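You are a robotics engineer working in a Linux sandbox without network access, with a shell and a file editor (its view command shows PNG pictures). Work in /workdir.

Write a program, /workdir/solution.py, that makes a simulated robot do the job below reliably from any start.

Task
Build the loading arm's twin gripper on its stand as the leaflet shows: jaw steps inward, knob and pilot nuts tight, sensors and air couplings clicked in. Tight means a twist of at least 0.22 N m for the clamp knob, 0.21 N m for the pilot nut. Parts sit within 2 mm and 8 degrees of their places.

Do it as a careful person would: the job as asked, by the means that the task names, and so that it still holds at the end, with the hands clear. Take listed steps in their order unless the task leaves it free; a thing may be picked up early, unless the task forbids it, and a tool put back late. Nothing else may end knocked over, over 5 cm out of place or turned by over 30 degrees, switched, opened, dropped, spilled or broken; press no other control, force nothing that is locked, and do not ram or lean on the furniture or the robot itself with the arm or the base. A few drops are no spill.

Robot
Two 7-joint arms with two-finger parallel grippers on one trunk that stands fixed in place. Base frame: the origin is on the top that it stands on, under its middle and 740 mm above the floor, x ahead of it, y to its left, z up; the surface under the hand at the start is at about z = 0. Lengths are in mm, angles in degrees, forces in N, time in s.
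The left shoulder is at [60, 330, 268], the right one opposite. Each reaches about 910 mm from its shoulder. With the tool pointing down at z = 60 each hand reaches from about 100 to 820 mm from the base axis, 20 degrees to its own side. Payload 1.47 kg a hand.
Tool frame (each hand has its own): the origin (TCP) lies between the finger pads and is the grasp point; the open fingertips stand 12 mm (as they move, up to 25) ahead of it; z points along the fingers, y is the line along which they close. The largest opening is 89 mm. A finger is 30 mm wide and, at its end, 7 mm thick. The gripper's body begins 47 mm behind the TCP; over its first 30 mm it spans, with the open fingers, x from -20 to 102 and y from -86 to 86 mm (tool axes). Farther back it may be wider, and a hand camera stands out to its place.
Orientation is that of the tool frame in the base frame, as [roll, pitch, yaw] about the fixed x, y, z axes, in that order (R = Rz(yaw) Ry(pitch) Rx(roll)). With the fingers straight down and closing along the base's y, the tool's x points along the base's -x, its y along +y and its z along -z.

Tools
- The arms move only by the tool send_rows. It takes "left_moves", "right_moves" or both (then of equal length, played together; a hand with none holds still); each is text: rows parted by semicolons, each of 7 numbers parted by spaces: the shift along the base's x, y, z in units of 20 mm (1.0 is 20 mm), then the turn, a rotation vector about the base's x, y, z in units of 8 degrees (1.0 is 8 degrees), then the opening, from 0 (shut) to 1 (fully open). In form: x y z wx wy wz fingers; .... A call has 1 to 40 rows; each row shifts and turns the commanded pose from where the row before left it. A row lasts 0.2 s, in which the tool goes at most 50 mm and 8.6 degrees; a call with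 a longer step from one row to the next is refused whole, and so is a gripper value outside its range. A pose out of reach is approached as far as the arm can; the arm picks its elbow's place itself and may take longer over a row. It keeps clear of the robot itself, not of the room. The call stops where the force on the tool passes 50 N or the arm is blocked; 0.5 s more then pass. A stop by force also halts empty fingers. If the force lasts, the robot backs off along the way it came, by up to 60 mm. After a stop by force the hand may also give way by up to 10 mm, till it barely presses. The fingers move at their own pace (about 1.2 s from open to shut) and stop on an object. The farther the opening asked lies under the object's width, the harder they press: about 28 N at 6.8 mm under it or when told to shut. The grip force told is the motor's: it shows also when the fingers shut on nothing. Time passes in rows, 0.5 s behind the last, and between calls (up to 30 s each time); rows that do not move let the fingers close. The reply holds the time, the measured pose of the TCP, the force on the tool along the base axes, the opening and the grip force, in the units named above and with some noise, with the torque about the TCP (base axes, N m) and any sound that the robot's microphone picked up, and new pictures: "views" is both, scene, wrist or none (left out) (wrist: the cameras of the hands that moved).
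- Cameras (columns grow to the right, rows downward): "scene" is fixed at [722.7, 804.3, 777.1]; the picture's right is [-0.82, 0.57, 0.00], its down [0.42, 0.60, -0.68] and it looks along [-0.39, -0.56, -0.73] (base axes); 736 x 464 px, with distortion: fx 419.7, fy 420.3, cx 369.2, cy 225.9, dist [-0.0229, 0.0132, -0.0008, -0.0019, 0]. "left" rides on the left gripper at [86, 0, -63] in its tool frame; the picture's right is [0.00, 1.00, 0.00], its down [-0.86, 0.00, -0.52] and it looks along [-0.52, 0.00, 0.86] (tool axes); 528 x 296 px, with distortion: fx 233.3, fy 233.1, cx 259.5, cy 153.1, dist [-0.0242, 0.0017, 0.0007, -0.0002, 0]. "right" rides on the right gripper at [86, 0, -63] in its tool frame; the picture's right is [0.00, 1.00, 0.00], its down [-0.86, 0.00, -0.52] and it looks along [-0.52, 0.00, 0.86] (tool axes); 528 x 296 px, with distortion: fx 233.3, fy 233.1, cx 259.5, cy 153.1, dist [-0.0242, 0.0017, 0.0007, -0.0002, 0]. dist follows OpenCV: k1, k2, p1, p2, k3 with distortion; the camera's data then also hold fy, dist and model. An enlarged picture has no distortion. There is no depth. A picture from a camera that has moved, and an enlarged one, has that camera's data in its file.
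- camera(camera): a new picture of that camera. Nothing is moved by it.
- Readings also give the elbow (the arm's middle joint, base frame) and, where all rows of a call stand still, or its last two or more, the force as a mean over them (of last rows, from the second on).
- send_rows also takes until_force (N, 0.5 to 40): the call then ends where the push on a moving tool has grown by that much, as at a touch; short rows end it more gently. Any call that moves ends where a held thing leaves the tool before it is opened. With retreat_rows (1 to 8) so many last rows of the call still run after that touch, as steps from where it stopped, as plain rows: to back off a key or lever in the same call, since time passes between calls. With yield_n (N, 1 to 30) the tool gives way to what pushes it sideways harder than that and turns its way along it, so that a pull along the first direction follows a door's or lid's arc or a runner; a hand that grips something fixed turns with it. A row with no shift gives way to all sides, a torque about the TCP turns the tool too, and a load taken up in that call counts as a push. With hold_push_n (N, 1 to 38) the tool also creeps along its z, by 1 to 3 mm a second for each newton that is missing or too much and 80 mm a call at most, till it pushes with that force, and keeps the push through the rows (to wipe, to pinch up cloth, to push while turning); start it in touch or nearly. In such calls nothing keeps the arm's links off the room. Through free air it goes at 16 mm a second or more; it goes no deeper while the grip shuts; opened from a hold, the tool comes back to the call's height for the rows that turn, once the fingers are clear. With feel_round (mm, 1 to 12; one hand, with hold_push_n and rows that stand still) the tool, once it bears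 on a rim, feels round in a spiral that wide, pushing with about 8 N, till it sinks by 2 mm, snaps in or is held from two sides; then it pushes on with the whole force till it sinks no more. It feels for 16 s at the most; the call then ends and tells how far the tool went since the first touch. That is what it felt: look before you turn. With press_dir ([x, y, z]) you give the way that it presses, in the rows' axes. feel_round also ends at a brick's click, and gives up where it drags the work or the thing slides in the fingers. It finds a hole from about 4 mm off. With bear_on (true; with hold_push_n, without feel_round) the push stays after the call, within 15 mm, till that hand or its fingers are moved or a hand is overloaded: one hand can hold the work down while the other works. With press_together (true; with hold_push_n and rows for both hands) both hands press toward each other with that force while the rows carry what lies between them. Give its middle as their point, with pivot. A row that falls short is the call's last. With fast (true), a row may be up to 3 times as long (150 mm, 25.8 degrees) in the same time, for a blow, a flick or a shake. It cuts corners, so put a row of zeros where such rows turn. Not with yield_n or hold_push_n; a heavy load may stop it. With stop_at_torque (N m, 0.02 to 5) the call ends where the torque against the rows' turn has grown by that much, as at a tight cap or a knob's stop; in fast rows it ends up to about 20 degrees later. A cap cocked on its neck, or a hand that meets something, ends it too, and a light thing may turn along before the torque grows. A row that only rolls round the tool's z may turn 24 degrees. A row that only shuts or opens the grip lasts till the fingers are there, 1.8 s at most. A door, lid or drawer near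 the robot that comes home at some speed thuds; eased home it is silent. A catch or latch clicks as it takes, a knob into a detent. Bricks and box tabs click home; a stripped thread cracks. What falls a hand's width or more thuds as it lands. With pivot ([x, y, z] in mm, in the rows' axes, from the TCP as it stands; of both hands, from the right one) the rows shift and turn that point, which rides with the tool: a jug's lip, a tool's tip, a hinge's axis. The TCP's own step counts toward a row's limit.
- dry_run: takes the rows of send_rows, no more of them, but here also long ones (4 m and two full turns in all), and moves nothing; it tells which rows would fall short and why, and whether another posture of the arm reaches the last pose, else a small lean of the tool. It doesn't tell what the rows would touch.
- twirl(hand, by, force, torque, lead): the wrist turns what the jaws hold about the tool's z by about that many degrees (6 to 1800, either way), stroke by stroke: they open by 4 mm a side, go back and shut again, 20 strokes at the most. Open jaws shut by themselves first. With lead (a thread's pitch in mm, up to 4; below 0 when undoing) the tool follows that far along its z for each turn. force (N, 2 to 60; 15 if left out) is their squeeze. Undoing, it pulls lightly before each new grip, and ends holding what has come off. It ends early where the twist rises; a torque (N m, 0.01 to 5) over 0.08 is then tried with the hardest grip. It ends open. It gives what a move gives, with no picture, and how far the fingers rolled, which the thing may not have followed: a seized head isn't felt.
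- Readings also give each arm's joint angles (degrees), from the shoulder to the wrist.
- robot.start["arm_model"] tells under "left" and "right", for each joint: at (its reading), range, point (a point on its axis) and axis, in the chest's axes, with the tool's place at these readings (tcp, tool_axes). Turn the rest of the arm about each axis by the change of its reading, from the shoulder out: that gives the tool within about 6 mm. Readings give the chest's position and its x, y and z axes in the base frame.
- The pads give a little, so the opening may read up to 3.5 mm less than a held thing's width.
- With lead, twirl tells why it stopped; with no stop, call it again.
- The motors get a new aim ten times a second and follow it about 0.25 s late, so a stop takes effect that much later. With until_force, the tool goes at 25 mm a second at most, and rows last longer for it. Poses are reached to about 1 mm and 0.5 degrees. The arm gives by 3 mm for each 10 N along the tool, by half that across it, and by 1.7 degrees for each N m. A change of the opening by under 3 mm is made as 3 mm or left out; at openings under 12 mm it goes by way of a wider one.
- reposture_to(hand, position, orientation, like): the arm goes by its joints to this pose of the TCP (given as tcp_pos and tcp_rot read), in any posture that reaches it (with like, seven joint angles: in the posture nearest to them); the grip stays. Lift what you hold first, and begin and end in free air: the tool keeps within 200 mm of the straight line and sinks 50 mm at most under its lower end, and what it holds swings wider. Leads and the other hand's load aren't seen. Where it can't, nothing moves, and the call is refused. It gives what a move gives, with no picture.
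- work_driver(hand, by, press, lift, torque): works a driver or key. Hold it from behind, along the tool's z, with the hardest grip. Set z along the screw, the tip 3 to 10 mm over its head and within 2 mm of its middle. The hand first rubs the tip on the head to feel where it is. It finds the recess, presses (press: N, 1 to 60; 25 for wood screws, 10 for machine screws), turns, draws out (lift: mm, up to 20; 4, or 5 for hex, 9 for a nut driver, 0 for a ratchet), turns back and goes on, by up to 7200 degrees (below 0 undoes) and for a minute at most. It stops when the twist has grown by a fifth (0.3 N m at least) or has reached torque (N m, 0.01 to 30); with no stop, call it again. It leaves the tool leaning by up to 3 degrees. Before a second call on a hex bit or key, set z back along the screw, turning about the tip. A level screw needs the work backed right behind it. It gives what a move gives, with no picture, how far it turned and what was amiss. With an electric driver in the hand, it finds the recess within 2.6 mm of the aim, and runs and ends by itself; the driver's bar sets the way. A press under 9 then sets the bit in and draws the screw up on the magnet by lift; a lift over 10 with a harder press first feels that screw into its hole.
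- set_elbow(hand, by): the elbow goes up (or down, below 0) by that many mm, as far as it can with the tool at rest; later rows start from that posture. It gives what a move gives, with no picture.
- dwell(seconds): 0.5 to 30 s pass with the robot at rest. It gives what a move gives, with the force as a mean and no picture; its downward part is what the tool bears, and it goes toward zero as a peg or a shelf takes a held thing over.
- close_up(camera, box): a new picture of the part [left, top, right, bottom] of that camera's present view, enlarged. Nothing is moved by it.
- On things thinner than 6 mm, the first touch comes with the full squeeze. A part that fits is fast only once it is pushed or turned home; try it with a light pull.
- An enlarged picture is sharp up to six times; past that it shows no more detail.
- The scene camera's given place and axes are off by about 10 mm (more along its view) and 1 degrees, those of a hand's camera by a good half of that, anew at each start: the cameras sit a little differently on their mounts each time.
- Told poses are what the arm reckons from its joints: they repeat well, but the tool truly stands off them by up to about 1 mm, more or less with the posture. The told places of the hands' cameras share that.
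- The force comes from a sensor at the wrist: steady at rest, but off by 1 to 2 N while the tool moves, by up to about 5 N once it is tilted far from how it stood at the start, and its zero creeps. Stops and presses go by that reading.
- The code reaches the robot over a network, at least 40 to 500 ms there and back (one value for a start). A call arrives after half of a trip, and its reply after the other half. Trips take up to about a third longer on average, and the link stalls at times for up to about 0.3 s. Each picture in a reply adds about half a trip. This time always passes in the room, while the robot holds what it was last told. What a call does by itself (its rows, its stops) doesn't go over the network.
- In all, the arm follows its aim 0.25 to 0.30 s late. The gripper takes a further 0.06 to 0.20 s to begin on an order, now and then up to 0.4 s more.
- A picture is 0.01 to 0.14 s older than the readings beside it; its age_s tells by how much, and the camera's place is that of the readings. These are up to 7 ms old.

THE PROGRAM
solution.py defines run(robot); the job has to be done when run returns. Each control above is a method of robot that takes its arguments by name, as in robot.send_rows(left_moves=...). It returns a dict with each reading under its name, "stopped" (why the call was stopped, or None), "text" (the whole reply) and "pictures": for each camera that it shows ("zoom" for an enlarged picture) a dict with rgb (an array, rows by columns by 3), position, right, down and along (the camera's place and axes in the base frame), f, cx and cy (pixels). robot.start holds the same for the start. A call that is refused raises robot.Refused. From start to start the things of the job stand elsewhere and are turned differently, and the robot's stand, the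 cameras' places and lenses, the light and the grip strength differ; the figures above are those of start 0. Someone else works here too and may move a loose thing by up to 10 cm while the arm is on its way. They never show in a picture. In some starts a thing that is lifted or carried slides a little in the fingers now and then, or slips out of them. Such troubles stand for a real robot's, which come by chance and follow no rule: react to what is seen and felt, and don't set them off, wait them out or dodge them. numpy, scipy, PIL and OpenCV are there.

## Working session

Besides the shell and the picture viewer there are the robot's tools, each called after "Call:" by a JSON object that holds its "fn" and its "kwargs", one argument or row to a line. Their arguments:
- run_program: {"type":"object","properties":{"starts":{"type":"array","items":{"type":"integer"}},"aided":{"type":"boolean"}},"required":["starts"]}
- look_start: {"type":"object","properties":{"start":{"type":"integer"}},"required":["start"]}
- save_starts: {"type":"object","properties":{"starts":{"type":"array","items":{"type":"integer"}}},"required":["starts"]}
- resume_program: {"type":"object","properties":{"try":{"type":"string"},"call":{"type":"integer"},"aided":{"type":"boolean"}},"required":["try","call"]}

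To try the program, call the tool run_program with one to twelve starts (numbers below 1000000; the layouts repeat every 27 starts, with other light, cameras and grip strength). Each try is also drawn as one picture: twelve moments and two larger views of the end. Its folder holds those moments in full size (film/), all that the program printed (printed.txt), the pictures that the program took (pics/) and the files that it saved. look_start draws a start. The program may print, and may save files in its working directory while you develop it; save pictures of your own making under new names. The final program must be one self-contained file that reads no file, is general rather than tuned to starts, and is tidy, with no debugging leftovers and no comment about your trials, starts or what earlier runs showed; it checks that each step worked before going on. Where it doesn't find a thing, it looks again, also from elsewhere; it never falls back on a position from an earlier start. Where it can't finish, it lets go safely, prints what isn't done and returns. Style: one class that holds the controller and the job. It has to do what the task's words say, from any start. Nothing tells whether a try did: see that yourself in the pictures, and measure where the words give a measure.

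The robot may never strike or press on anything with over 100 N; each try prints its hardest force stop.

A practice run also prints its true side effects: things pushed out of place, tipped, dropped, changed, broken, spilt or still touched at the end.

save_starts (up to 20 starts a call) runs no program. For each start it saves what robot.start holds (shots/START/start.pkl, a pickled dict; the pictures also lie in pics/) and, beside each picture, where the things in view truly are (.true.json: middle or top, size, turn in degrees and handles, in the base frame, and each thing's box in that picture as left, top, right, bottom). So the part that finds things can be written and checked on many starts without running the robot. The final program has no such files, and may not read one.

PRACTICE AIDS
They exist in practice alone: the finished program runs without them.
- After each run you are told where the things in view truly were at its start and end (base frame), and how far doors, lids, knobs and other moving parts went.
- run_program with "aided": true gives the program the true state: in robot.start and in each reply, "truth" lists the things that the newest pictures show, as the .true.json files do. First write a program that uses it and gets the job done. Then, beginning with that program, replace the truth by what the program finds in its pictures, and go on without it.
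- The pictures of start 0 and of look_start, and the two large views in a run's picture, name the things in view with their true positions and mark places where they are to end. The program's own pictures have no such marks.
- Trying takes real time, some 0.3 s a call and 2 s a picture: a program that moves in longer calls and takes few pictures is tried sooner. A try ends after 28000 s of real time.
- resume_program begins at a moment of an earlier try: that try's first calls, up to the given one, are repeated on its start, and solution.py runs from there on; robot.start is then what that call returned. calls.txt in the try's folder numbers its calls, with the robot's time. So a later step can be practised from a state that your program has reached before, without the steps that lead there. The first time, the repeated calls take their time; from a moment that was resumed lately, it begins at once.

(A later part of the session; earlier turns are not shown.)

```bash
cd /workdir; ./py build.py; sed -n 1,500p src/m_controller.py
```

```text
# ---------------------------------------------------------------- the controller and the job

BIG_THINGS = {'bar': 'blue', 'rack': 'white', 'rest': 'wood'}
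TWIST = 0.3                 # N m, with a margin over what counts as tight
THREAD_TOP = 11.8           # how far over its seat a nut or knob is let go, just clear of its thread
LEAD = 1.5                  # mm a turn
FEWEST_TURNS = 3.5          # a thread that is tight sooner is crossed
PLUG_PUSH = 31              # N, more than the pads hold by friction: upright fingers then bear on the plug's collar
ARM_GIVE = 0.15             # mm for each newton across the tool


class Setback(Exception):
    """A step did not go as planned."""


class GripperBuilder:
    """Drives the two arms and builds the twin gripper."""

    def __init__(self, robot):
        self.robot = robot
        self.readings = dict(robot.start)
        self.start_pictures = robot.start['pictures']
        self.aim = {hand: self.tool(hand) for hand in HANDS}    # the commanded poses
        self.arrivals = dict.fromkeys(HANDS, 1)                 # how many readings each aim rests on
        self.opening = dict.fromkeys(HANDS, FULL_OPENING)
        self.mounts = {}                                        # the cameras' measured places on the tools
        self.bench = self.stand = self.leaflet = None
        self.main, self.side = HANDS                            # the assembling and the helping hand
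        self.hand = self.main                                   # the hand that is at work
        self.things = []                                        # what lies on the bench
        self.built = []                                         # the steps that are done
        self.held = None
        self.clicked = False                                    # whether the plug at hand is heard to be home
        self.slipped_at = None                                  # where a part has just left the fingers
        self.lost = []                                          # places round which something has to be sought
        self.searches = []                                      # the searches of the bench that a step has left
        self.shunned = []                                       # hands and tool poses that have failed
        self.misses = 0                                         # how often the part at hand has missed its seat
        self.random = np.random.default_rng(0)

    # ------------------------------------------------------------ moving

    def call(self, control, **arguments):
        try:
            reply = getattr(self.robot, control)(**arguments)
        except self.robot.Refused as refusal:
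            raise Setback(f'{control} was refused: {refusal}') from refusal
        self.readings.update(reply)
        for sound in re.findall(r'\b(?:snap|pop)\b', reply['text'].partition('heard:')[2]):
            self.clicked = sound == 'snap'
        return reply

    def tool(self, hand=None):
        hand = hand or self.hand
        return frame(*self.readings[f'{hand}_tcp_pos'], *self.readings[f'{hand}_tcp_rot'])

    def width(self):
        return self.readings[f'{self.hand}_width']

    def force(self):
        return np.array(self.readings[f'{self.hand}_contact_force'])

    def joints(self):
        return self.readings[f'{self.hand}_joint angles']

    def reset_aim(self):
        self.aim[self.hand], self.arrivals[self.hand] = self.tool(), 0

    def send(self, poses, **options):
        """Commands poses that lie a row apart; tells whether the call ran to its end."""
        moves = {f'{self.hand}_moves': rows(self.aim[self.hand], poses, self.opening[self.hand])}
        stopped = self.call('send_rows', views='none', **moves, **options)['stopped']
        self.aim[self.hand] = self.tool() if stopped else poses[-1]
        return not stopped

    def follow(self, poses, opening=None, **options):
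        """Takes the tool through poses that lie a row apart; tells whether it got to the last."""
        hand = self.hand
        if opening is not None:
            self.opening[hand] = opening
        for first in range(0, len(poses), 40):
            batch = poses[first:first + 40]
            arrived = self.send(batch, **options) and np.less(gap(self.tool(), batch[-1]), (5, 3)).all()
            if arrived and not options:
                self.arrivals[hand] += 1
                self.aim[hand] = blend(batch[-1], self.tool(), 1 / min(self.arrivals[hand], 4))
            elif not arrived or 'hold_push_n' in options:
                self.reset_aim()
            self.check_hold()
            if not arrived:
                return False
        return True

    def go(self, goal, stride=40.0, **options):
        return self.follow(line(self.aim[self.hand], goal, stride), **options)

    def rise(self, height):
        """Lifts the tool straight up, gently at first."""
        start = self.aim[self.hand]
        return self.follow([raised(start, min(height, h)) for h in (4, 12, *np.arange(28, height + 16, 16))])

    def set_fingers(self, opening):
        self.follow([self.aim[self.hand]], opening)

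    def check_hold(self):
        if self.held and self.width() < max(self.held['width'] - 5, self.held['width'] / 2):
            self.lose(self.held['kind'], 'slipped out of the fingers')

    def lose(self, kind, how):
        self.held, self.slipped_at = None, self.tool()[:3, 3]
        self.lost.append(self.slipped_at)
        raise Setback(f'the {kind} {how}')

    def assembly(self):
        """The solids of the stand and of what is built on it, in the stand's frame."""
        return MODELS['stand'] + [dict(solid, pose=seat @ solid['pose'])
                                  for kind, seat in self.built for solid in MODELS[kind]]

    def fixtures(self):
        """Bounding shapes of the robot's trunk, the leaflet, the wall and the stand with all on it."""
        return np.vstack([bounds(TRUNK + arm_base('left') + arm_base('right'), frame()), bounds(WALL, self.bench),
                          bounds(EASEL, self.leaflet), bounds(self.assembly() + BOLTS, self.stand)])

    def obstacles(self, hand, but=None):
        """Bounding shapes of all that a hand and its arm must keep clear of."""
        idle = other(hand)
        tool, elbow = self.tool(idle), np.array(self.readings[f'{idle}_elbow'])
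        if idle == self.hand and self.mounts:
            tool = self.resting_poses(idle)[0]
            elbow = posture(idle, tool)[1]
        balls = np.array([(0, 0, -40, 90), (80, 0, -80, 45), (0, 0, -140, 70), (0, 0, -230, 65)], float)
        balls[:, :3] = place(tool, balls[:, :3])
        found = posture(idle, tool)
        balls = np.vstack([balls, arm_balls(idle, elbow, found[2] if found else balls[-1, :3])])
        arm = [post(r, z - r, z + r, 'white', x, y) for x, y, z, r in balls]
        arm.append(post(116, 205, 345, 'white', *SHOULDERS[idle][:2]))
        return np.vstack([bounds(TRUNK + arm, frame()), KEEP_OUT[idle], bounds(WALL, self.bench),
                          bounds(EASEL, self.leaflet), bounds(self.assembly(), self.stand)]
                         + [thing['boxes'] for thing in self.things if thing is not but])

    def load_balls(self, points, opening):
        """The hand and points of the held part, as balls in the tool's frame."""
        load = place(self.held['pose'], points) if self.held else np.zeros((0, 3))
        return np.vstack([hand_balls(round(opening)), np.c_[load, np.zeros(len(load))]])

    def meets_itself(self, poses, opening):
        """Whether the robot would stop on a way to keep clear of its own body."""
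        moves = rows(self.aim[self.hand], poses[::-(len(poses) // 40 + 1)][::-1], min(opening, FULL_OPENING))
        return 'would meet' in self.call('dry_run', **{f'{self.hand}_moves': moves})['text']

    def travel(self, goals, opening=None, onward=()):
        """Takes the hand by a free way to the first goal that it can get to and go on from; tells whether it did."""
        hand, start = self.hand, self.aim[self.hand]
        bar_known = self.built or self.known('bar') or self.held
        unseen = bounds([block(-2000, 2000, -2000, 2000, -50, 47 if bar_known else 110, 'white')], frame())
        boxes = np.vstack([self.obstacles(hand), unseen])

        def fingers_can_move(pose):
            return (opening is None or abs(opening - self.width()) < 3
                    or clearance(hand, pose, swept_balls(self.width(), opening), boxes) > 3)

        early = fingers_can_move(start)
        on_the_way = opening if opening and early else self.width()
        balls = self.load_balls(self.held and part_points(self.held['kind']), on_the_way)
        for goal in (goal for goal in goals if early or fingers_can_move(goal)):
            ways = itertools.islice(routes(hand, self.aim[hand], self.joints()[6], goal, balls, boxes), 0, 12, 4)
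            poses = next((way for way in ways if not self.meets_itself([*way, *onward], on_the_way)), None)
            if poses:
                if early and not all(map(fingers_can_move, poses[:9])):
                    self.set_fingers(opening)
                if self.take_way(poses, opening if early else None):
                    if not early:
                        self.set_fingers(opening)
                    return True
        return False

    def take_way(self, poses, opening):
        """Follows a long way, at half the pace with a load, and keeps the elbow up where the arm's model has it."""
        for piece in np.array_split(poses, len(poses) // 18 + 1):
            if self.held:
                piece = [pose for a, b in zip([self.aim[self.hand], *piece], piece) for pose in (blend(a, b, 0.5), b)]
            self.arrivals[self.hand] = 0
            arrived = self.follow(list(piece), opening)
            if abs(self.joints()[2]) > 25:
                self.call('set_elbow', hand=self.hand, by=250)
                self.reset_aim()
            if not arrived:
                return False
        return True

    def unwind(self, height, lean):
        """Turns the hand's camera away from its own arm, which leaves the wrist free both ways."""
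        bearing, radius = arm_terms(self.hand, self.tool(), 0)[:2]
        goal = arm_pose(self.hand, [bearing, np.clip(radius, 260 + 3 * lean, 450), height, 0, -lean, 0])
        angles = Rotation.from_matrix(goal[:3, :3]).as_euler('xyz', degrees=True)
        self.call('reposture_to', hand=self.hand, position=goal[:3, 3].tolist(), orientation=angles.tolist(),
                  like=posture(self.hand, goal)[0].tolist())
        self.reset_aim()

    def resting_poses(self, hand):
        """Poses that fold an arm up high; first those away from the other arm, the stand and the wall."""
        def merit(pose):
            wall = min(420 - place(inverse(self.bench), pose[:3, 3])[1], 130)
            return 10 * wall + gap(pose, self.bench)[0] + np.linalg.norm(pose[:3, 3] - SHOULDERS[other(hand)])

        return sorted((arm_pose(hand, [bearing, 380, 740, 0, -70, 0]) for bearing in range(-90, 91, 15)),
                      key=merit, reverse=True)

    def park(self):
        if not self.travel(self.resting_poses(self.hand)):
            raise Setback(f'the {self.hand} arm finds no way to rest')

    def use(self, hand):
        """Gets the other arm out of the way and a hand ready to work."""
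        if hand != self.hand:
            self.park()
            self.hand = hand
        if hand not in self.mounts:
            self.calibrate()

    # ------------------------------------------------------------ looking

    def look(self, point=None, zoom=1.0, middle=None):
        """An enlarged picture from the hand's camera, about a point or a pixel."""
        wide, mount = self.start_pictures[self.hand], self.mounts.get(self.hand, CAMERA_MOUNT)
        size = np.array(wide['rgb'].shape[1::-1], float)
        if point is not None:
            local = place(inverse(self.tool() @ mount), point)
            middle = [wide['cx'], wide['cy']] + wide['f'] * local[:2] / max(local[2], 1)
        corner = np.clip((size / 2 if middle is None else middle) - size / zoom / 2, 0, size - size / zoom)
        box = np.r_[corner, corner + size / zoom].tolist()
        picture = self.call('close_up', camera=self.hand, box=box)['pictures']['zoom']
        tool, opening = self.tool(), self.width()
        fingers = bounds(finger_solids(opening) + knuckle_solids(opening), tool)
        return dict(view_of(picture, tool @ mount, fingers), tool=tool, opening=opening)

    def place_stand(self, views, least):
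        """Tells whether views show the stand, and notes its rough place, with the leaflet on its far side."""
        poses = rough_poses(views, 'stand', 'green', least=least)
        if poses:
            self.stand = self.bench = poses[0]
            self.leaflet = poses[0] @ frame(y=190)
        return bool(poses)

    def find_stand(self):
        """Finds the stand roughly, shifting the arms till it shows, and gives the work to the nearer hand."""
        cameras = (*HANDS, 'scene')
        pictures = [self.start_pictures[camera] for camera in cameras]
        for height, lean, least in ((345, 0, 0.7), (460, 25, 0.7), (520, 40, 0.7), (400, 10, 0.55), (345, 0, 0.3)):
            for self.hand in HANDS:
                self.unwind(height, lean)
            if any(self.place_stand([view_of(picture, camera_pose(picture), NOTHING)], least) for picture in pictures):
                self.main, self.side = sorted(HANDS, key=lambda hand: gap(self.stand, frame(*SHOULDERS[hand]))[0])
                self.hand = self.side
                return
            pictures = [self.call('camera', camera=camera)['pictures'][camera] for camera in cameras]
        raise Setback('the stand is not in sight')

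    def calibrate(self):
        """Measures the camera's place on the hand, and the stand's, from views of the fingers and the stand."""
        outward = heading(self.stand[:3, 3] - SHOULDERS[self.hand])
        fingers, sights = [], []
        for along, yaw, lean in ((0, 0, 15), (-60, -70, 0), (60, -135, -10), (60, 70, 25), (-60, 135, 5)):
            point = place(self.stand, [along, 0, 20])
            if self.travel([vantage(point, outward + yaw * less, lean + more, distance) for less, more, distance
                            in ((1, 0, 230), (1, -lean, 240), (0.8, -lean, 260), (0.5, 20, 260))], FULL_OPENING):
                fingers.append(self.look(zoom=1.7, middle=(260, 235)))
                sights.append(self.look())
                if not self.mounts:
                    self.place_stand(sights, 0.55)
        if not sights:
            raise Setback(f'the {self.hand} hand cannot get over the stand')
        mount = pose_of(np.median([rough_mount(view)[:3, 3] for view in fingers], axis=0), CAMERA_MOUNT[:3, :3])
        views, stand = [dict(view, pose=view['tool'] @ mount) for view in sights], dict(pose=self.stand)
        if self.hand == self.main and not self.built:
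            stand = big_thing(views, 'stand', lies_about('stand', self.stand), 45)
        if not stand:
            raise Setback('the stand does not look as expected')
        mount, stand, share = calibrated(mount, fingers, sights, self.assembly(), stand['pose'])
        if share < 0.3:
            raise Setback(f'the {self.hand} camera cannot be measured')
        self.mounts[self.hand] = mount
        if self.hand == self.main:
            self.stand = stand
            self.bench = min((stand, stand @ frame(yaw=180)), key=lambda pose: gap(pose, self.bench)[1])

    def find_leaflet(self):
        """Measures where the leaflet stands, which the arms must keep clear of."""
        middle, facing = place(self.bench, [0, 260, 110]), heading(self.bench[:, 1])
        for turned in (150, -150, 180, 120, -120, 90, -90):
            if self.travel([vantage(middle, facing + turned, lean, 400) for lean in (-20, -10, 0)], FULL_OPENING):
                view = self.look()
                rough = leaflet_in(with_evidence(view, middle), self.bench)
                pose, share = fit_pose([view], LEAFLET, rough, [6, 6, 0, 0, 0, 2], [6, 4, 4, 3, 2, 2])
                if share > 0.36:
                    self.leaflet = pose
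                    return
        raise Setback('the leaflet is not in sight')

    def on_bench(self, points):
        along, across, _ = place(inverse(self.bench), points).T
        return (along > -600) & (along < 720) & (across > -330) & (across < 440)

    def bench_points(self, spacing):
        """Points all over the free part of the bench."""
        points = place(self.bench, list(itertools.product(
            np.arange(-560, 681, spacing), np.arange(-300, 401, spacing), [10])))
        return points[(distances(self.fixtures(), points).min(0) > 15) & (points[:, 0] > -60)]

    def known(self, *kinds):
        return [thing for thing in self.things if thing['kind'] in kinds]

    def to_fit(self):
        """The kinds of the parts that are still to be fitted, in their order."""
        return [kind for kind, _ in STEPS[len(self.built):]]

    def short_of_parts(self, kind):
        return sum(thing['sure'] for thing in self.known(kind)) < self.to_fit().count(kind)

    def forget(self, things):
        self.things = [thing for thing in self.things if not any(thing is gone for gone in things)]

    def blockers(self):
        return np.vstack([self.fixtures()] + [thing['boxes'] for thing in self.known(*BIG_THINGS)])

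    def certainties(self):
        """Bounding shapes of all that is known for sure."""
        return np.vstack([self.fixtures()] + [thing['boxes'] for thing in self.things if thing['sure']])

    def take_in_big_things(self, views):
        for kind, colour in BIG_THINGS.items():
            if not self.known(kind) and not (kind == 'bar' and self.built):
                for pose in rough_poses(views, kind, colour, self.blockers()):
                    found = [big_thing(views, kind, lies_about(kind, pose), 18, self.blockers())]
                    if kind == 'bar' and not (found[0] and found[0]['edges'] > 0.65):
                        found.append(fallen_bar(views, pose, self.blockers()))
                    if any(found):
                        self.things.append(max(filter(None, found), key=lambda thing: thing['edges']))
                        break

    def take_in(self, view, shown=0.8):
        """Brings the list of loose parts up to date with a view, where it shows them as well as any before."""
        boxes, eye = self.blockers(), view['pose'][:3, 3]
        stale = [thing for thing in self.known(*COUNTS)
                 if shown_share(view, thing['kind'], thing['pose'], boxes) > shown
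                 and np.linalg.norm(thing['pose'][:3, 3] - eye) < max(250, 1.1 * thing['range'])]
        self.forget(stale)
        fresh = [dict(thing, sure=not self.built and lies_as_usual(thing['kind'], thing['pose']))
                 for thing in parts_in(view, self.to_fit(), boxes, self.known(*COUNTS), self.on_bench)
                 if thing['shown'] > 0.75]
        self.things += fresh
        for old in stale:
            rivals = [thing for thing in fresh if overlaps(old, thing['boxes']) or overlaps(thing, old['boxes'])]
            again = examined([view], old['kind'], slid(view, old['kind'], old['pose'], 5, True)[1], boxes)
            weight = again['evidence'] * (1.35 if old['studied'] else 0.87)
            if convincing(again, expected=True) and all(weight > rival['evidence'] for rival in rivals):
                self.forget(rivals)
                self.things.append(dict(again, sure=old['sure'], studied=old['studied']))
            elif not rivals and old['studied'] and colour_match(view, old['kind'], old['pose']) > 0.2:
                self.things.append(old)
            for rival in rivals:
                alike = old['studied'] or abs(tilt(rival['pose']) - tilt(old['pose'])) < 10
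                if rival['kind'] == old['kind'] and alike:
                    rival.update(sure=old['sure'] or rival['sure'], studied=old['studied'])
        for kind in COUNTS:
            if not self.short_of_parts(kind):
                self.forget([thing for thing in self.known(kind) if not thing['sure']])

    def probe(self, views, kind):
        """Notes unexplained patches of a missing part's colour, which may show it leaning or lying on something."""
        boxes = self.certainties()
        views = [without(with_evidence(view, boxes=boxes), kind, boxes, self.on_bench) for view in views]
        guesses = [part_round(views, kind, point, boxes) or thing_at(kind, frame(*point - MIDDLES[kind]))
                   for point in itertools.islice(strange_points(views, boxes), 6)]
        for guess in sorted(guesses, key=lambda thing: -thing['edges'])[:3]:
            if all(np.linalg.norm(middle_of(guess) - middle_of(thing)) > 30 for thing in self.known(kind)):
                self.things.append(guess)

    def search(self, points, farthest=560, stops=9):
        """Looks over points of the bench from as few poses as will show them, and takes in what it sees."""
        hand, boxes = self.hand, self.obstacles(self.hand)
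        ring = ((260, 280, 0, 0), (260, 280, 25, 0), (400, 280, 18, 0), (520, 260, 18, 0), (620, 260, 30, 0),
                (700, 280, 45, 0), (300, 260, 10, 90), (300, 260, 10, -90))
        poses = [arm_pose(hand, [bearing + self.random.uniform(-8, 8), radius, height, 0, -lean, roll])
                 for bearing in range(-140, 141, 20) for radius, height, lean, roll in ring]
        poses += [vantage(point, heading(point - SHOULDERS[hand]) + self.random.uniform(-130, 130),
                          self.random.uniform(-5, 20), self.random.uniform(0.6, 0.8) * farthest)
                  for point in self.random.choice(points, 60)]
        poses = [pose for pose in poses if clearance(hand, pose, hand_balls(FULL_OPENING), boxes) > 25]
        covers = np.array([in_sight(pose, points, farthest, boxes) for pose in poses]).reshape(-1, len(points))
        views = []
        while len(views) < 2 * stops and len(poses) and covers.sum(1).max() > len(points) / 120:
            best = np.argmax(covers.sum(1) / [1200 + gap(pose, self.aim[hand])[0] for pose in poses])
            if self.travel([poses[best]], FULL_OPENING):
                covers &= ~covers[best]
                views += [self.look(zoom=1.5, middle=corner) for corner in ((0, 0), (1000, 0))]
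            covers[best] = False
        self.take_in_big_things(views)
        for view in views:
            self.take_in(with_evidence(view, boxes=boxes))
        kind = self.to_fit()[0]
        if kind in COUNTS and sum(thing['sure'] or thing['edges'] > CLEAR_FIT
                                  for thing in self.known(kind)) < self.to_fit().count(kind):
            self.probe(views, kind)

    def search_round(self, point):
        """Searches the bench and the stand round a point."""
        points = np.array([(point[0] + x, point[1] + y, 10)
                           for x, y in itertools.product(range(-150, 151, 25), repeat=2) if np.hypot(x, y) <= 150])
        boxes = self.fixtures()
        for _ in range(10):
            points[distances(boxes, points).min(0) < 5, 2] += 10
        self.search(points[points[:, 2] < 110], 400, 3)

    def views_round(self, point):
        """Close views of a point from up to three sides, by the hand at work if it has room there."""
        for hand in (self.hand, other(self.hand), self.hand):
            boxes = self.obstacles(hand)
            poses = [vantage(point, heading(point - SHOULDERS[hand]) + yaw, lean, distance) for yaw, lean, distance
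                     in itertools.product(range(-150, 151, 30), (-15, 0, 20, 45), (175, 230, 310))]
            poses = [pose for pose in poses if clearance(hand, pose, hand_balls(FULL_OPENING), boxes) > 12]
            if len(poses) > 8:
                break
        self.use(hand)
        sights = np.array([(pose @ CAMERA_MOUNT)[:3, 3] - point for pose in poses]).reshape(-1, 3)
        outline, boxes, views = point + 9 * np.vstack([np.eye(3), -np.eye(2, 3)]), self.certainties(), []
        merit = np.array([-np.linalg.norm(sight) / 4 - 80 * hidden_by(boxes, outline, point + sight).mean()
                          for sight in sights])
        for _ in range(min(len(poses), 7)):
            best = np.argmax(merit - [gap(pose, self.aim[hand])[1] / 20 for pose in poses])
            if len(views) < 3 and self.travel([poses[best]], FULL_OPENING):
                views.append(self.look(point, np.linalg.norm(sights[best]) / 85))
                merit -= 60 * np.exp(-(np.linalg.norm(unit(sights) - unit(sights[best]), axis=1) / 0.5) ** 2)
            merit[best] = -np.inf
        return views

    def study(self, thing):
        """Looks at a doubtful part from several sides, and puts in its place what is found there in any attitude."""
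        kind, middle, boxes = thing['kind'], middle_of(thing), self.certainties()
        views = [without(with_evidence(view, middle, boxes), kind, boxes, self.on_bench)
                 for view in self.views_round(middle)]
        points = [middle] + [point for point in itertools.islice(strange_points(views, boxes), 3)
                             if 8 < np.linalg.norm(point - middle) < 60]
        fits = [fit for fit in (part_round(views, kind, point, boxes) for point in points) if fit]
        self.forget([thing])
        if fits or thing['edges'] > CLEAR_FIT:
            found = max(fits or [thing], key=lambda fit: fit['evidence'])
            self.forget([near for near in self.known(*COUNTS) if overlaps(near, found['boxes'])])
            self.things.append(dict(found, sure=True, studied=True))

    def inspect(self, thing):
        """Looks closely at a thing and its neighbours; returns it as it lies now, or None if that is in doubt."""
        kind, middle = thing['kind'], middle_of(thing)
        view = self.look(middle, 1.0 if kind == 'bar' else 1.9)
        if kind == 'bar':
            self.forget([thing])
            self.things += filter(None, [big_thing([view], kind, [thing['pose']], 25, self.fixtures())])
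        else:
            self.take_in(with_evidence(view, middle, self.blockers()), 0.6)
        thing['sure'] = thing['studied']
        near = [found for found in self.known(kind) if np.linalg.norm(middle_of(found) - middle) < 12]
        if not near:
            self.lost.append(middle)
        return next((found for found in near if found['sure']), None)

    # ------------------------------------------------------------ planning

    def bias(self, hand, eager=True):
        """A cost for a stance close to one that has failed and, if eager, for one far from where the hand is."""
        def cost(tool):
            shift, angle = gap(raised(tool, STANDOFF), self.aim[hand])
            likeness = [gap(tool, failed) for who, failed in self.shunned if who == hand]
            return (eager * (min(shift, 60) / 10 + shift / 100 + min(angle, 30) / 10)
                    + sum(8 + 25 * np.exp(-(turned / 40) ** 2) for away, turned in likeness if away < 40))
        return cost

    def takes(self, hand, thing):
        return stances(hand, thing['kind'], thing['pose'], self.obstacles(hand, thing), STANDOFF, skew=35,
                       bias=self.bias(hand), slants=(0, 0.6, -0.6))

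    def seatings(self, kind, seat, steepest, but=None):
        """The main hand's stances at a seat; where it has none, the hands change roles."""
        least, ranked = stances(self.main, kind, self.stand @ seat, self.obstacles(self.main, but), ENTRY[kind] + HOVER,
                                steepest, 30 if kind == 'bar' else 8, self.bias(self.main, eager=False))
        if not any(map(ranked, np.argsort(least))):
            self.main, self.side = self.side, self.main
            raise Setback(f'the {self.side} hand cannot get to the seat of the {kind}')
        return least, ranked

    def free_spots(self, hand, kind):
        """Clear places on the bench that both this hand and the main hand reach well, the best first."""
        points = self.bench_points(30)
        along, across, _ = place(inverse(self.bench), points).T
        room = distances(np.vstack([self.fixtures(), self.obstacles(hand), KEEP_OUT[hand]]), points).min(0)
        room -= np.abs(CORNERS[kind] - MIDDLES[kind]).max()
        away = {h: np.hypot(*(points - SHOULDERS[h])[:, :2].T) for h in HANDS}
        headroom = distances(self.fixtures(), points + 150 * UP).min(0)
        merit = np.minimum(room, 80) + np.minimum(headroom, 220) / 4 + np.minimum(across + 100, 0) / 4
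        merit -= sum(np.maximum(np.abs(away[h] - 430) - 50, 0) for h in {hand, self.main}) / 4
        merit[(room < 20) | (across < -220) | (np.abs(along) > 480)] = -np.inf
```

```bash
cd /workdir && sed -n 500,962p src/m_controller.py
```

```text
        merit[(room < 20) | (across < -220) | (np.abs(along) > 480)] = -np.inf
        spots = []
        while len(spots) < 5 and merit.max() > -np.inf:
            spots.append(points[merit.argmax()] * [1, 1, 0])
            merit[np.linalg.norm(points - spots[-1], axis=1) < 70] = -np.inf
        return spots

    def plan_move(self, hand, thing, seatings=None):
        """A plan to lay a thing down in the clear, from where it gets nearer to its seat if one is given; or None."""
        kind, takes, spots = thing['kind'], self.takes(hand, thing), self.free_spots(hand, thing['kind'])
        boxes, main_boxes = self.obstacles(hand, thing), self.obstacles(self.main, thing)
        tipped = upset(kind, thing['pose'])

        def onward(goal):
            there = stances(self.main, kind, goal, main_boxes, STANDOFF)
            if lies_as_usual(kind, goal):
                return cheapest(kind, there, seatings)
            if upset(kind, goal) < tipped - 20:
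                return dict(cost=60 + upset(kind, goal) / 3)
            better = (plan for way in ways_to_lay(kind, upset(kind, goal) - 20)
                      for plan in moves(self.main, kind, there, way, spots[:3], main_boxes))
            return next((dict(cost=60 + plan['cost']) for plan in better), None)

        for way in ways_to_lay(kind):
            found = itertools.islice(moves(hand, kind, takes, way, spots, boxes), 24)
            plans = (dict(plan, thing=thing, cost=plan['cost'] + further['cost']) for plan in found
                     for further in [onward(plan['goal']) if seatings else dict(cost=0)] if further)
            best = min(itertools.islice(plans, 8), key=lambda plan: plan['cost'], default=None)
            if best:
                return best
        return None

    def plan_for(self, things, seatings):
        """The best plan to take one of some like parts to its seat or, failing that, to a better place; or None."""
        plans = [dict(plan, hand=self.main, thing=thing, goal=None) for thing in things
                 for plan in [cheapest(thing['kind'], self.takes(self.main, thing), seatings)] if plan]
        for hand, thing in itertools.product((self.hand, other(self.hand)), things):
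            if all(plan['cost'] > (90 if plan['goal'] is None else 200) for plan in plans):
                plan = self.plan_move(hand, thing, seatings)
                plans += [dict(plan, cost=plan['cost'] + 20)] if plan else []
        return min(plans, key=lambda plan: plan['cost'], default=None)

    def plan_room(self, things):
        """A plan to move a neighbour away from a part that cannot be taken; or None."""
        nears = [near for thing in things for near in self.known(*COUNTS)
                 if near is not thing and distances(thing['boxes'], middle_of(near)[None]).min() < 65]
        return next(filter(None, (self.plan_move(hand, near) for near in nears
                                  for hand in (self.hand, other(self.hand)))), None)

    def plan_drag(self, things):
        """A plan to drag a part that cannot be taken into the open; or None."""
        return next((plan for thing in things for hand in (self.hand, other(self.hand))
                     for plan in drags(hand, thing, self.obstacles(hand, thing), self.bias(hand, eager=False))), None)

    def choose(self, kind, seat):
        """A plan for getting a part, first of all one that lies on the stand; while there is none, the hands search."""
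        while True:
            doubtful = [thing for thing in self.known(kind) if not thing['sure']]
            if self.lost:
                self.search_round(self.lost.pop())
            elif doubtful and self.short_of_parts(kind):
                self.study(max(doubtful, key=lambda thing: thing['edges']))
            else:
                self.forget(doubtful)
                things, stand = self.known(kind), bounds(self.assembly(), self.stand)
                strays = [thing for thing in things if distances(stand, place(thing['pose'], CORNERS[kind])).min() < 4]
                seatings = self.seatings(kind, seat, SEAT_LEAN.get(kind, 1), *strays[:1])
                plan = (self.plan_for(strays, seatings) or self.plan_drag(strays) or self.plan_for(things, seatings)
                        or self.plan_room(things) or self.plan_drag(things))
                if plan:
                    return plan
                if not self.searches:
                    raise Setback(f'no {kind} is found that can be taken')
                hand, farthest = self.searches.pop(0)
                self.use(hand)
                self.search(self.bench_points(40), farthest)

    # ------------------------------------------------------------ handling

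    def approach(self, plan):
        """Brings a hand over a part and suits the plan to how it is seen to lie; returns the plan, or None."""
        self.use(plan['hand'])
        for _ in range(3):
            take, boxes = plan['take'], self.obstacles(self.hand)
            roomy = clearance(self.hand, take['over'], swept_balls(take['opening'], FULL_OPENING), boxes) > 6
            if not any(self.travel([take['over']], opening, [take['tool']])
                       for opening in [FULL_OPENING] * int(roomy) + [take['opening']]):
                self.travel(self.resting_poses(self.hand)[:3])
                break
            thing = self.inspect(plan['thing'])
            if not thing:
                return None
            takes = self.takes(self.hand, thing)[1](plan['grip'])
            if not takes:
                break
            plan = dict(plan, thing=thing, take=takes[0])
            if np.less(gap(takes[0]['over'], self.tool()), (15, 25)).all():
                return plan
        self.shunned.append((self.hand, plan['take']['tool']))
        return None

    def drag(self, plan):
        """Drags a part into the open under the shut fingertips, and leaves it to be looked for there."""
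        take, thing = plan['take'], plan['thing']
        self.use(plan['hand'])
        self.shunned.append((self.hand, take['tool']))
        if self.travel([take['over']], take['opening'], [take['tool']]):
            self.go(blend(take['tool'], take['over'], 0.2), 5, until_force=3)
            self.go(blend(take['tool'], take['over'], -0.1), 1.2, until_force=3)
            start = raised(self.aim[self.hand], -1.5)
            self.follow([start] + line(start, frame(*plan['shift']) @ start, 4), until_force=20)
            self.go(take['over'] @ inverse(take['tool']) @ self.aim[self.hand], 10, until_force=20)
            self.forget([thing])
            self.lost.append(middle_of(thing) + plan['shift'] / 2)

    def fetch(self, kind, seat):
        """Gets a part into the main hand, held so that it can go to its seat; returns the stances there."""
        self.clicked = False
        for _ in range(10):
            plan = self.choose(kind, seat)
            plan = self.drag(plan) if 'shift' in plan else self.approach(plan)
            if plan:
                self.grasp(plan)
                self.lift_clear((plan['take']['over'] - plan['take']['tool'])[:2, 3] / STANDOFF)
                if plan['goal'] is None:
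                    return plan['puts']
                self.put_down([dict(put, goal=plan['goal']) for put in plan['puts'][:4]])
        raise Setback(f'no {kind} can be got')

    def regain(self, kind, seat):
        """Takes hold from straight above of a part that was left on its seat; returns the stance there, or None."""
        point, self.slipped_at = self.slipped_at, None
        if point is None or self.hand != self.main or np.hypot(*(point - self.stand[:3] @ seat[:, 3])[:2]) > 90:
            return None
        seatings = self.seatings(kind, seat, 1)
        plan = cheapest(kind, seatings, seatings)
        put = plan and plan['take']
        if not put or not self.travel([raised(put['over'], up) for up in (10, 40)], put['opening'], [put['tool']]):
            return None
        height = self.seen_height(kind, seat)
        if height is None:
            return None
        self.grasp(dict(plan, thing=thing_at(kind, self.stand @ raised(seat, height)), goal=None,
                        take=dict(put, tool=raised(put['tool'], height))))
        self.lost.clear()
        return put

    def grasp(self, plan):
        """Comes down round a part and shuts the fingers on it."""
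        thing, tool = plan['thing'], plan['take']['tool']
        kind, grip = thing['kind'], grips(thing['kind'])[plan['grip']]
        over = blend(plan['take']['over'], tool, 0.13)
        self.follow(line(self.aim[self.hand], over) + [over] * 4, plan['take']['opening'])
        self.go(tool, 5, until_force=7)
        around = gap(self.tool(), tool)[0] < 2.5
        if around:
            self.set_fingers(0)
        widths = [grip['width']] if plan['goal'] is None else [hold[2] for hold in HOLDS[kind]]
        if not around or not min(widths) - 4 < self.width() < min(max(widths) + 2.5, plan['take']['opening'] - 2):
            self.shunned.append((self.hand, tool))
            self.lost.append(middle_of(thing))
            thing.update(sure=kind == 'bar', studied=False, edges=0, range=np.inf)
            self.set_fingers(plan['take']['opening'])
            self.go(over, 10, until_force=15)
            raise Setback(f'the fingers do not get round the {kind} as planned')
        self.forget([thing])
        missed = place(inverse(self.tool()), tool[:3, 3]) * [1, 0, 1]
        self.held = dict(kind=kind, grip=grip, width=self.width(), origin=thing['pose'],
                         pose=frame(*missed) @ inverse(grip['pose']))

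    def lift_clear(self, slant):
        """Lifts the held part off its place, drawing it away from whatever stands close to it."""
        start, boxes = self.aim[self.hand], self.obstacles(self.hand)
        balls = self.load_balls(CORNERS[self.held['kind']], self.width())

        def way(shift):
            return [frame(*shift * min(height / 2 - 1, 1) + slant * height, height) @ start
                    for height in (2, 3, 4, 10, 18, 28, 42, 56, 68)]

        def merit(shift):
            rooms = [clearance(self.hand, pose, balls, boxes) for pose in way(shift)[1:]]
            return np.clip(rooms, -2, 3).sum() - np.hypot(*shift) / 8

        shifts = [np.array(polar(length, angle)) for length in (4, 9, 16) for angle in range(0, 360, 45)]
        self.follow(way(max([np.zeros(2)] + shifts, key=merit)))

    def let_go(self, opening, height):
        self.held = None
        self.set_fingers(opening)
        self.rise(height)

    def put_down(self, puts=()):
        """Sets the held part on the bench by the first stance that can be got to; failing all, as it hangs."""
        for put in itertools.islice(itertools.chain(puts, self.ways_down()), 10):
            if self.travel([raised(put['over'], 6)], onward=[put['tool']]):
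                self.go(raised(put['tool'], 14), 5, until_force=9)
                self.go(raised(put['tool'], -2), 1.2, until_force=4)
                self.things.append(dict(thing_at(self.held['kind'], put['goal']), sure=True))
                self.let_go(put['opening'], STANDOFF)
                return
        kind = self.held['kind']
        self.travel([pose_of(spot + 130 * UP, (frame(yaw=yaw) @ self.tool())[:3, :3])
                     for spot in self.free_spots(self.hand, kind) for yaw in (0, 60, -60, 120, -120, 180)])
        self.go(raised(self.aim[self.hand], 10 - self.tool()[2, 3]), 5, until_force=5)
        self.let_go(self.width() + 8, STANDOFF)
        self.lose(kind, 'cannot be set down as planned')

    def ways_down(self):
        """Stances in which the held part, as it sits in the fingers, is put back or laid on the bench."""
        kind, origin, boxes = self.held['kind'], self.held['origin'], self.obstacles(self.hand)
        goals = [origin] if kind == 'bar' or lies_as_usual(kind, origin) and origin[2, 3] < 9.5 else []
        goals += [rested(kind, frame(0, 0, 0, *way, yaw)[:3, :3], spot) for way in RESTING[kind]
                  for spot in self.free_spots(self.hand, kind) for yaw in range(0, period(kind, *way), 30)]
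        grip = dict(self.held['grip'], pose=inverse(self.held['pose']))
        for goal in goals:
            for put in stances(self.hand, kind, goal, boxes, STANDOFF, 75, 30, choice=[grip])[1](0)[:2]:
                yield dict(put, goal=goal)

    def see_held(self, view):
        """Measures how the held part sits; returns by how much it has sunk and turned between the pads."""
        kind, pivot = self.held['kind'], frame(z=fingertip(self.width()) - 6)

        def fitted(start, spread):
            def shifted(change):
                return pivot @ nudged(frame(), start + change) @ inverse(pivot) @ self.held['pose']

            sight = view, MODELS[kind], view['fingers'], lambda change: (view['tool'] @ shifted(change), view['pose'])
            change, shares = fit_edges([sight], spread + [2 if kind == 'body' else 0.05], [2.5, 2, 1.5, 1, 1, 0.7])
            return dict(pose=shifted(change), share=shares[0], slide=np.abs(start + change)[[2, 4]],
                        edges=level_edges(view, MODELS[kind], view['tool'] @ shifted(change), view['fingers']))

        kept = dict(fitted(np.zeros(6), [0.4, 0.2, 0.3, 0.05, 0.3]), slide=np.zeros(2))
        moved = max((fitted(np.array([0, 0, sunk, 0, turned, 0]), [0.15 + abs(turned) / 40, 0.2, 2, 0.05, 3])
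                     for sunk in (0, 3.5, 7) for turned in (0, -4, 4, -8, 8, -16, 16, -24, 24, -32, 32)),
                    key=lambda fit: fit['edges'])
        best = moved if moved['edges'] > 1.6 * kept['edges'] + 3 else kept
        self.held['pose'] = best['pose']
        return best['slide'] if best['share'] > 0.27 else np.full(2, np.inf)

    def see_stand(self, view, blockers=NOTHING):
        """The stand's pose as one view shows it, free of the arm's error there."""
        stand, share = fit_pose([view], self.assembly(), self.stand, [1.5, 1.5, 0.7, 0, 0, 0.15],
                                [2.5, 2, 1.5, 1, 1, 0.7], blockers)
        return stand if share > 0.2 and gap(stand, self.stand)[0] < 3 else self.stand

    def line_up(self, seat, puts):
        """Brings the held part to just over its seat; returns the stance in which it will be seated."""
        kind = self.held['kind']
        put = next((put for put in puts[:4] if self.travel([put['over']], onward=[put['tool']])), None)
        if not put:
            raise Setback(f'the {kind} cannot be brought over its seat')
        for _ in range(3):
            part = self.tool() @ self.held['pose']
            spin = min(spins(kind), key=lambda spin: gap(self.stand @ seat @ spin, part)[1])
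            view = self.look((part[:3, 3] + self.stand[:3] @ seat[:, 3]) / 2, 1.0 if kind == 'bar' else 1.4)
            sunk, turned = self.see_held(view)
            stand = self.see_stand(view, bounds(MODELS[kind], view['tool'] @ self.held['pose']))
            tool = stand @ seat @ spin @ inverse(self.held['pose'])
            room = clearance(self.hand, tool, hand_balls(round(self.width()) + 4), self.obstacles(self.hand))
            if (sunk or turned) and (room < 0 or sunk > 3 or turned > SLIDE_LIMIT.get(kind, 4)):
                break
            if turned < 6:
                self.go(raised(tool, ENTRY[kind] + 6), 8)
                return dict(put, tool=tool)
            self.go(raised(tool, ENTRY[kind] + HOVER), 8)
        raise Setback(f'the {kind} has slid in the fingers')

    def short_of(self, tool):
        return self.tool()[2, 3] - tool[2, 3]

    def press(self, force, rows=3, **options):
        self.follow([self.aim[self.hand]] * rows, hold_push_n=force, press_dir=[0, 0, -1], **options)

    def lower(self, tool, force):
        """Lowers the held part over a tool pose till it bears; tells whether it got down to that pose."""
        self.go(raised(tool, -8), 2.5, until_force=force)
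        return abs(self.short_of(tool)) < 2.5

    def slide_home(self, kind, tool):
        """Lowers the held part along its guide, feeling for the way or turning a little where it catches."""
        for twist in (0, 0, *{'bar': (0.4, -0.4, 0.9, -0.9), 'body': (2, -2, 4.5, -4.5)}.get(kind, (0,))):
            aim = nudged(tool, np.r_[np.zeros(5), twist])
            self.go(raised(aim, min(self.short_of(tool) + 3, ENTRY[kind] + 6)), 8)
            if self.lower(aim, 12):
                return
            if not twist:
                self.press(12, feel_round=3)
                if self.lower(pose_of(np.r_[self.tool()[:2, 3], tool[2, 3]], tool[:3, :3]), 14):
                    return
        raise Setback(f'the {kind} does not go home')

    def slot_home(self, kind, tool):
        """Lowers the held jaw into its slot, shifting it across where it lands on the rim and along on the pin."""
        axes, shift = (tool @ self.held['pose'])[:3, :2], np.zeros(2)
        trials = [itertools.cycle(step * np.array([1, -1, 0, 2, -2])) for step in (1.0, 0.75)]
        for _ in range(12):
            aim = frame(*axes @ shift) @ tool
            self.follow([raised(aim, min(self.short_of(tool) + 3, ENTRY[kind] + 5))] * 3)
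            if self.lower(aim, 10):
                return
            if self.short_of(tool) < 0:
                break
            on_rim = int(self.short_of(tool) > 8.7)
            shift[on_rim] = next(trials[on_rim])
        raise Setback(f'the {kind} does not go home')

    def screw_home(self, kind, tool):
        """Sets the held part on its thread and turns it till it is tight; takes it off if it does not get so."""
        self.go(raised(tool, THREAD_TOP), 1.5, until_force=5)
        if self.short_of(tool) > ENTRY[kind] + 2.5:
            raise Setback(f'the {kind} does not meet its thread')
        terms = arm_terms(self.hand, self.aim[self.hand], self.joints()[6])
        self.follow(sweep(self.hand, terms, np.r_[terms[:5], max(terms[5], 75)]))
        held, self.held, turns = self.held, None, 0.0
        for _ in range(6):
            reply = self.twirl(kind, 1800, torque=TWIST, lead=LEAD)
            turns += reply.get('fingers rolled', 0) / 360
            if 'torque asked' in (reply['stopped'] or ''):
                if turns > FEWEST_TURNS:
                    return
                break
            height = max(THREAD_TOP - LEAD * turns, 1)
            self.go(pose_of(raised(tool, height)[:3, 3], self.aim[self.hand][:3, :3]), until_force=6)
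        for _ in range(4):
            self.twirl(kind, -1800, lead=-LEAD)
            if self.width() < held['width'] + 3:
                self.held, self.opening[self.hand] = held, 0
                break
        raise Setback(f'the {kind} does not run down its thread and get tight')

    def twirl(self, kind, by, **options):
        reply = self.call('twirl', hand=self.hand, by=by, force=20, **options)
        self.reset_aim()
        self.opening[self.hand] = self.width()
        if self.width() < 10:
            self.lose(kind, 'has come off its thread')
        return reply

    def push_straight(self, rest):
        """Pushes down ever harder till a plug snaps in, making up for the arm's give to the side, and eases off."""
        start, drift = self.tool(), np.zeros(3)
        for _ in range(10):
            if self.clicked or not self.send([frame(*-drift[:2], -3.5) @ self.aim[self.hand]] * 4):
                break
            load = self.force() - rest
            if load[2] > PLUG_PUSH:
                break
            drift = drift / 2 + self.tool()[:3, 3] - start[:3, 3] - ARM_GIVE * load
        self.send([pose_of(self.tool()[:3, 3], self.aim[self.hand][:3, :3])] * 2)

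    def click_home(self, kind, tool):
        """Pushes the held plug till it snaps in; one that slides in the pads instead is left to be taken anew."""
        rest = self.force()
        self.go(raised(tool, -2), 1.5, until_force=8)
        for _ in range(2):
            if self.short_of(tool) > 7.3:
                self.press(12, feel_round=3)
        if self.short_of(tool) > 7.3:
            raise Setback(f'the {kind} does not find its socket')
        self.push_straight(rest)
        if not self.clicked:
            self.lose(kind, 'has not clicked in')

    def seen_height(self, kind, seat):
        """How far over its seat a part is seen to be; None if it is not seen there."""
        view = self.look(place(self.stand @ seat, MIDDLES[kind]), 1.0 if kind == 'bar' else 1.8)
        stand = self.see_stand(view, bounds(MODELS[kind], self.stand @ seat))
        blockers, fits = np.vstack([bounds(self.assembly(), stand), view['fingers']]), []
        for height in (0, 3.5, 6.5, 9.5, 13):
            pose, share = fit_pose([view], MODELS[kind], stand @ raised(seat, height), [0.3, 0.3, 0.7, 0.5, 0.5, 1.5],
                                   [2, 1.5, 1, 1, 0.7], blockers)
            merit = share * level_edges(view, MODELS[kind], pose, blockers) * (1 if height else 1.35)
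            fits.append((merit, share, height and pose[2, 3] - stand[2] @ seat[:, 3]))
        _, share, height = max(fits)
        pose = stand @ raised(seat, height)
        colour = colour_match(with_evidence(view, pose[:3, 3], self.fixtures()), kind, pose)
        return height if share > 0.4 and colour > 0.1 else None

    def confirm(self, seat, held, put):
        """Makes sure by sight, or else by feel, that a part has stayed on its seat; takes back one that is proud."""
        kind = held['kind']
        height = self.seen_height(kind, seat)
        if height == 0:
            return
        self.go(raised(put['tool'], height or 0), 4, until_force=7)
        self.set_fingers(0)
        if abs(self.width() - held['width']) > 3:
            self.lose(kind, 'is not on its seat')
        self.held = held
        if height or not self.lower(put['tool'], 7):
            raise Setback(f'the {kind} stands proud of its seat')
        self.let_go(put['opening'], ENTRY[kind] + HOVER + 10)

    def recover(self):
        """Backs out after a setback, and lays down what the hand still holds."""
        if not self.held:
            self.set_fingers(min(max(self.opening[self.hand], self.width() + 8), FULL_OPENING))
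        self.rise(max(10, 165 - self.tool()[2, 3]))
        if self.held:
            self.put_down()

    # ------------------------------------------------------------ the job

    def survey(self):
        """Measures the stand, and finds the leaflet and the parts."""
        self.use(self.main)
        self.find_leaflet()
        self.search(self.bench_points(40))

    def fit(self, kind, seat):
        """One step of the leaflet; where a part keeps missing its seat, the stand is measured anew."""
        if self.misses == 3:
            self.misses = 0
            self.use(self.main)
            self.calibrate()
        put = self.regain(kind, seat) or self.line_up(seat, self.fetch(kind, seat))
        held = self.held
        self.misses += 1
        self.shunned.append((self.hand, put['tool']))
        home = (self.screw_home if kind in SCREWS else self.click_home if kind in PLUGS
                else self.slot_home if kind == 'jaw' else self.slide_home)
        home(kind, put['tool'])
        self.let_go(max(put['opening'], self.width()), ENTRY[kind] + HOVER + 10)
        if kind not in SCREWS + PLUGS:
            self.confirm(seat, held, put)
        self.built.append((kind, seat))
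        self.shunned.pop()
        self.misses = 0
        if kind == 'bar':
            self.lost.append(held['origin'][:3, 3])

    def insist(self, step, *arguments):
        """Does a step, backing out and beginning it anew after a setback; tells whether it is done."""
        for attempt in range(10):
            try:
                if attempt:
                    self.recover()
                step(*arguments)
                return True
            except Setback as setback:
                print(f'Setback: {setback}.')
        return False

    def leave(self):
        if self.to_fit():
            self.recover()
        self.park()

    def run(self):
        try:
            if self.insist(self.find_stand) and self.insist(self.survey):
                for kind, seat in STEPS[len(self.built):]:
                    self.searches = [(hand, reach) for reach in (560, 440, 360) for hand in (self.main, self.side)]
                    if not self.insist(self.fit, kind, seat):
                        break
        finally:
            if self.bench is not None:
                self.insist(self.leave)
            print(f'Not fitted: {", ".join(self.to_fit())}.' if self.to_fit() else 'The twin gripper is built.')


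def run(robot):
    GripperBuilder(robot).run()
```

```bash
cd /workdir && tail -32 runs/028_start6002/log.txt | cut -c1-220; grep -n "HELD\|PRINT\|GRASP\|SEAT\|LOSE\|STAND" runs/028_start6029/log.txt | cut -c1-200
```

```text
93 159  . send_ 24  [348.7 226.  134.2] F [-0.2, 0.3, -6.1] w 58.1 J3 6 J7 -75 E13 
94 165  . send_ 24  [322.6 223.5 105.4] F [-0.1, -0.2, -6.1] w 58.1 J3 8 J7 -100 E18 
95 165 HELD SLID [inf inf] [-0.3 -0.   7.1] [-0.  32.1 -0. ] 0.16
95 165 STAND [ 0.09 -0.12 -0.01] 0.0
95 165 PRINT Setback: the bar has slid in the fingers.
96 168  . send_ 5  [322.5 223.8 164.9] F [0.0, -0.4, -6.1] w 58.1 J3 7 J7 -104 E24 
96 168 PRINT Not fitted: bar, knob, body, body, piston, piston, jaw, jaw, jaw, jaw, jaw, jaw, cover, cover, nut, nut, coupling, coupling, sensor, sensor.
96 168 CRASH Traceback (most recent call last):
  File "solution.py", line 2486, in run
    try: B.run()
         ~~~~~^^
  File "solution.py", line 2342, in run
    if not self.insist(self.fit, kind, seat):
           ~~~~~~~~~~~^^^^^^^^^^^^^^^^^^^^^^
  File "solution.py", line 2460, in insist
    r=GripperBuilder.insist(s,step,*a)
  File "solution.py", line 2325, in insist
    self.recover()
    ~~~~~~~~~~~~^^
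  File "solution.py", line 2288, in recover
    self.put_down()
    ~~~~~~~~~~~~~^^
  File "solution.py", line 2090, in put_down
    self.travel([pose_of(spot + 130 * UP, (frame(yaw=yaw) @ self.tool())[:3, :3])
    ~~~~~~~~~~~^^^^^^^^^^^^^^^^^^^^^^^^^^^^^^^^^^^^^^^^^^^^^^^^^^^^^^^^^^^^^^^^^^
                 for spot in self.free_spots(self.hand, kind) for yaw in (0, 60, -60, 120, -120, 180)])
                 ^^^^^^^^^^^^^^^^^^^^^^^^^^^^^^^^^^^^^^^^^^^^^^^^^^^^^^^^^^^^^^^^^^^^^^^^^^^^^^^^^^^^^^
  File "solution.py", line 2436, in travel
    if not r: s.log('NOWAY',g[0][:3,3].round())
                            ~^^^
IndexError: list index out of range

42:82 150 GRASP left bar direct cost 89 lean 22 open 68 w58 [454.2 230.   37. ]
50:91 178 HELD SLID [ 6.02 16.35] [ 0.3 -0.1  6. ] [-0.  16.3 -0. ] 0.42
51:91 178 STAND [0. 0. 0.] 0.0
52:91 178 PRINT Setback: the bar has slid in the fingers.
63:102 209 GRASP left bar direct cost 73 lean 22 open 68 w58 [453.4 228.9  36.2]
71:111 237 HELD  [0.1 0.  0.2] [ 0.  -0.1  0. ] 0.47
72:111 237 STAND [0. 0. 0.] 0.0
74:112 241 SEAT [323.  224.3  54.6] lean 9
79:117 249 STAND [ 0.4   0.58 -0.3 ] 0.01
82:117 249 PRINT Not fitted: knob, body, body, piston, piston, jaw, jaw, jaw, jaw, jaw, jaw, cover, cover, nut, nut, coupling, coupling, sensor, sensor.
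```

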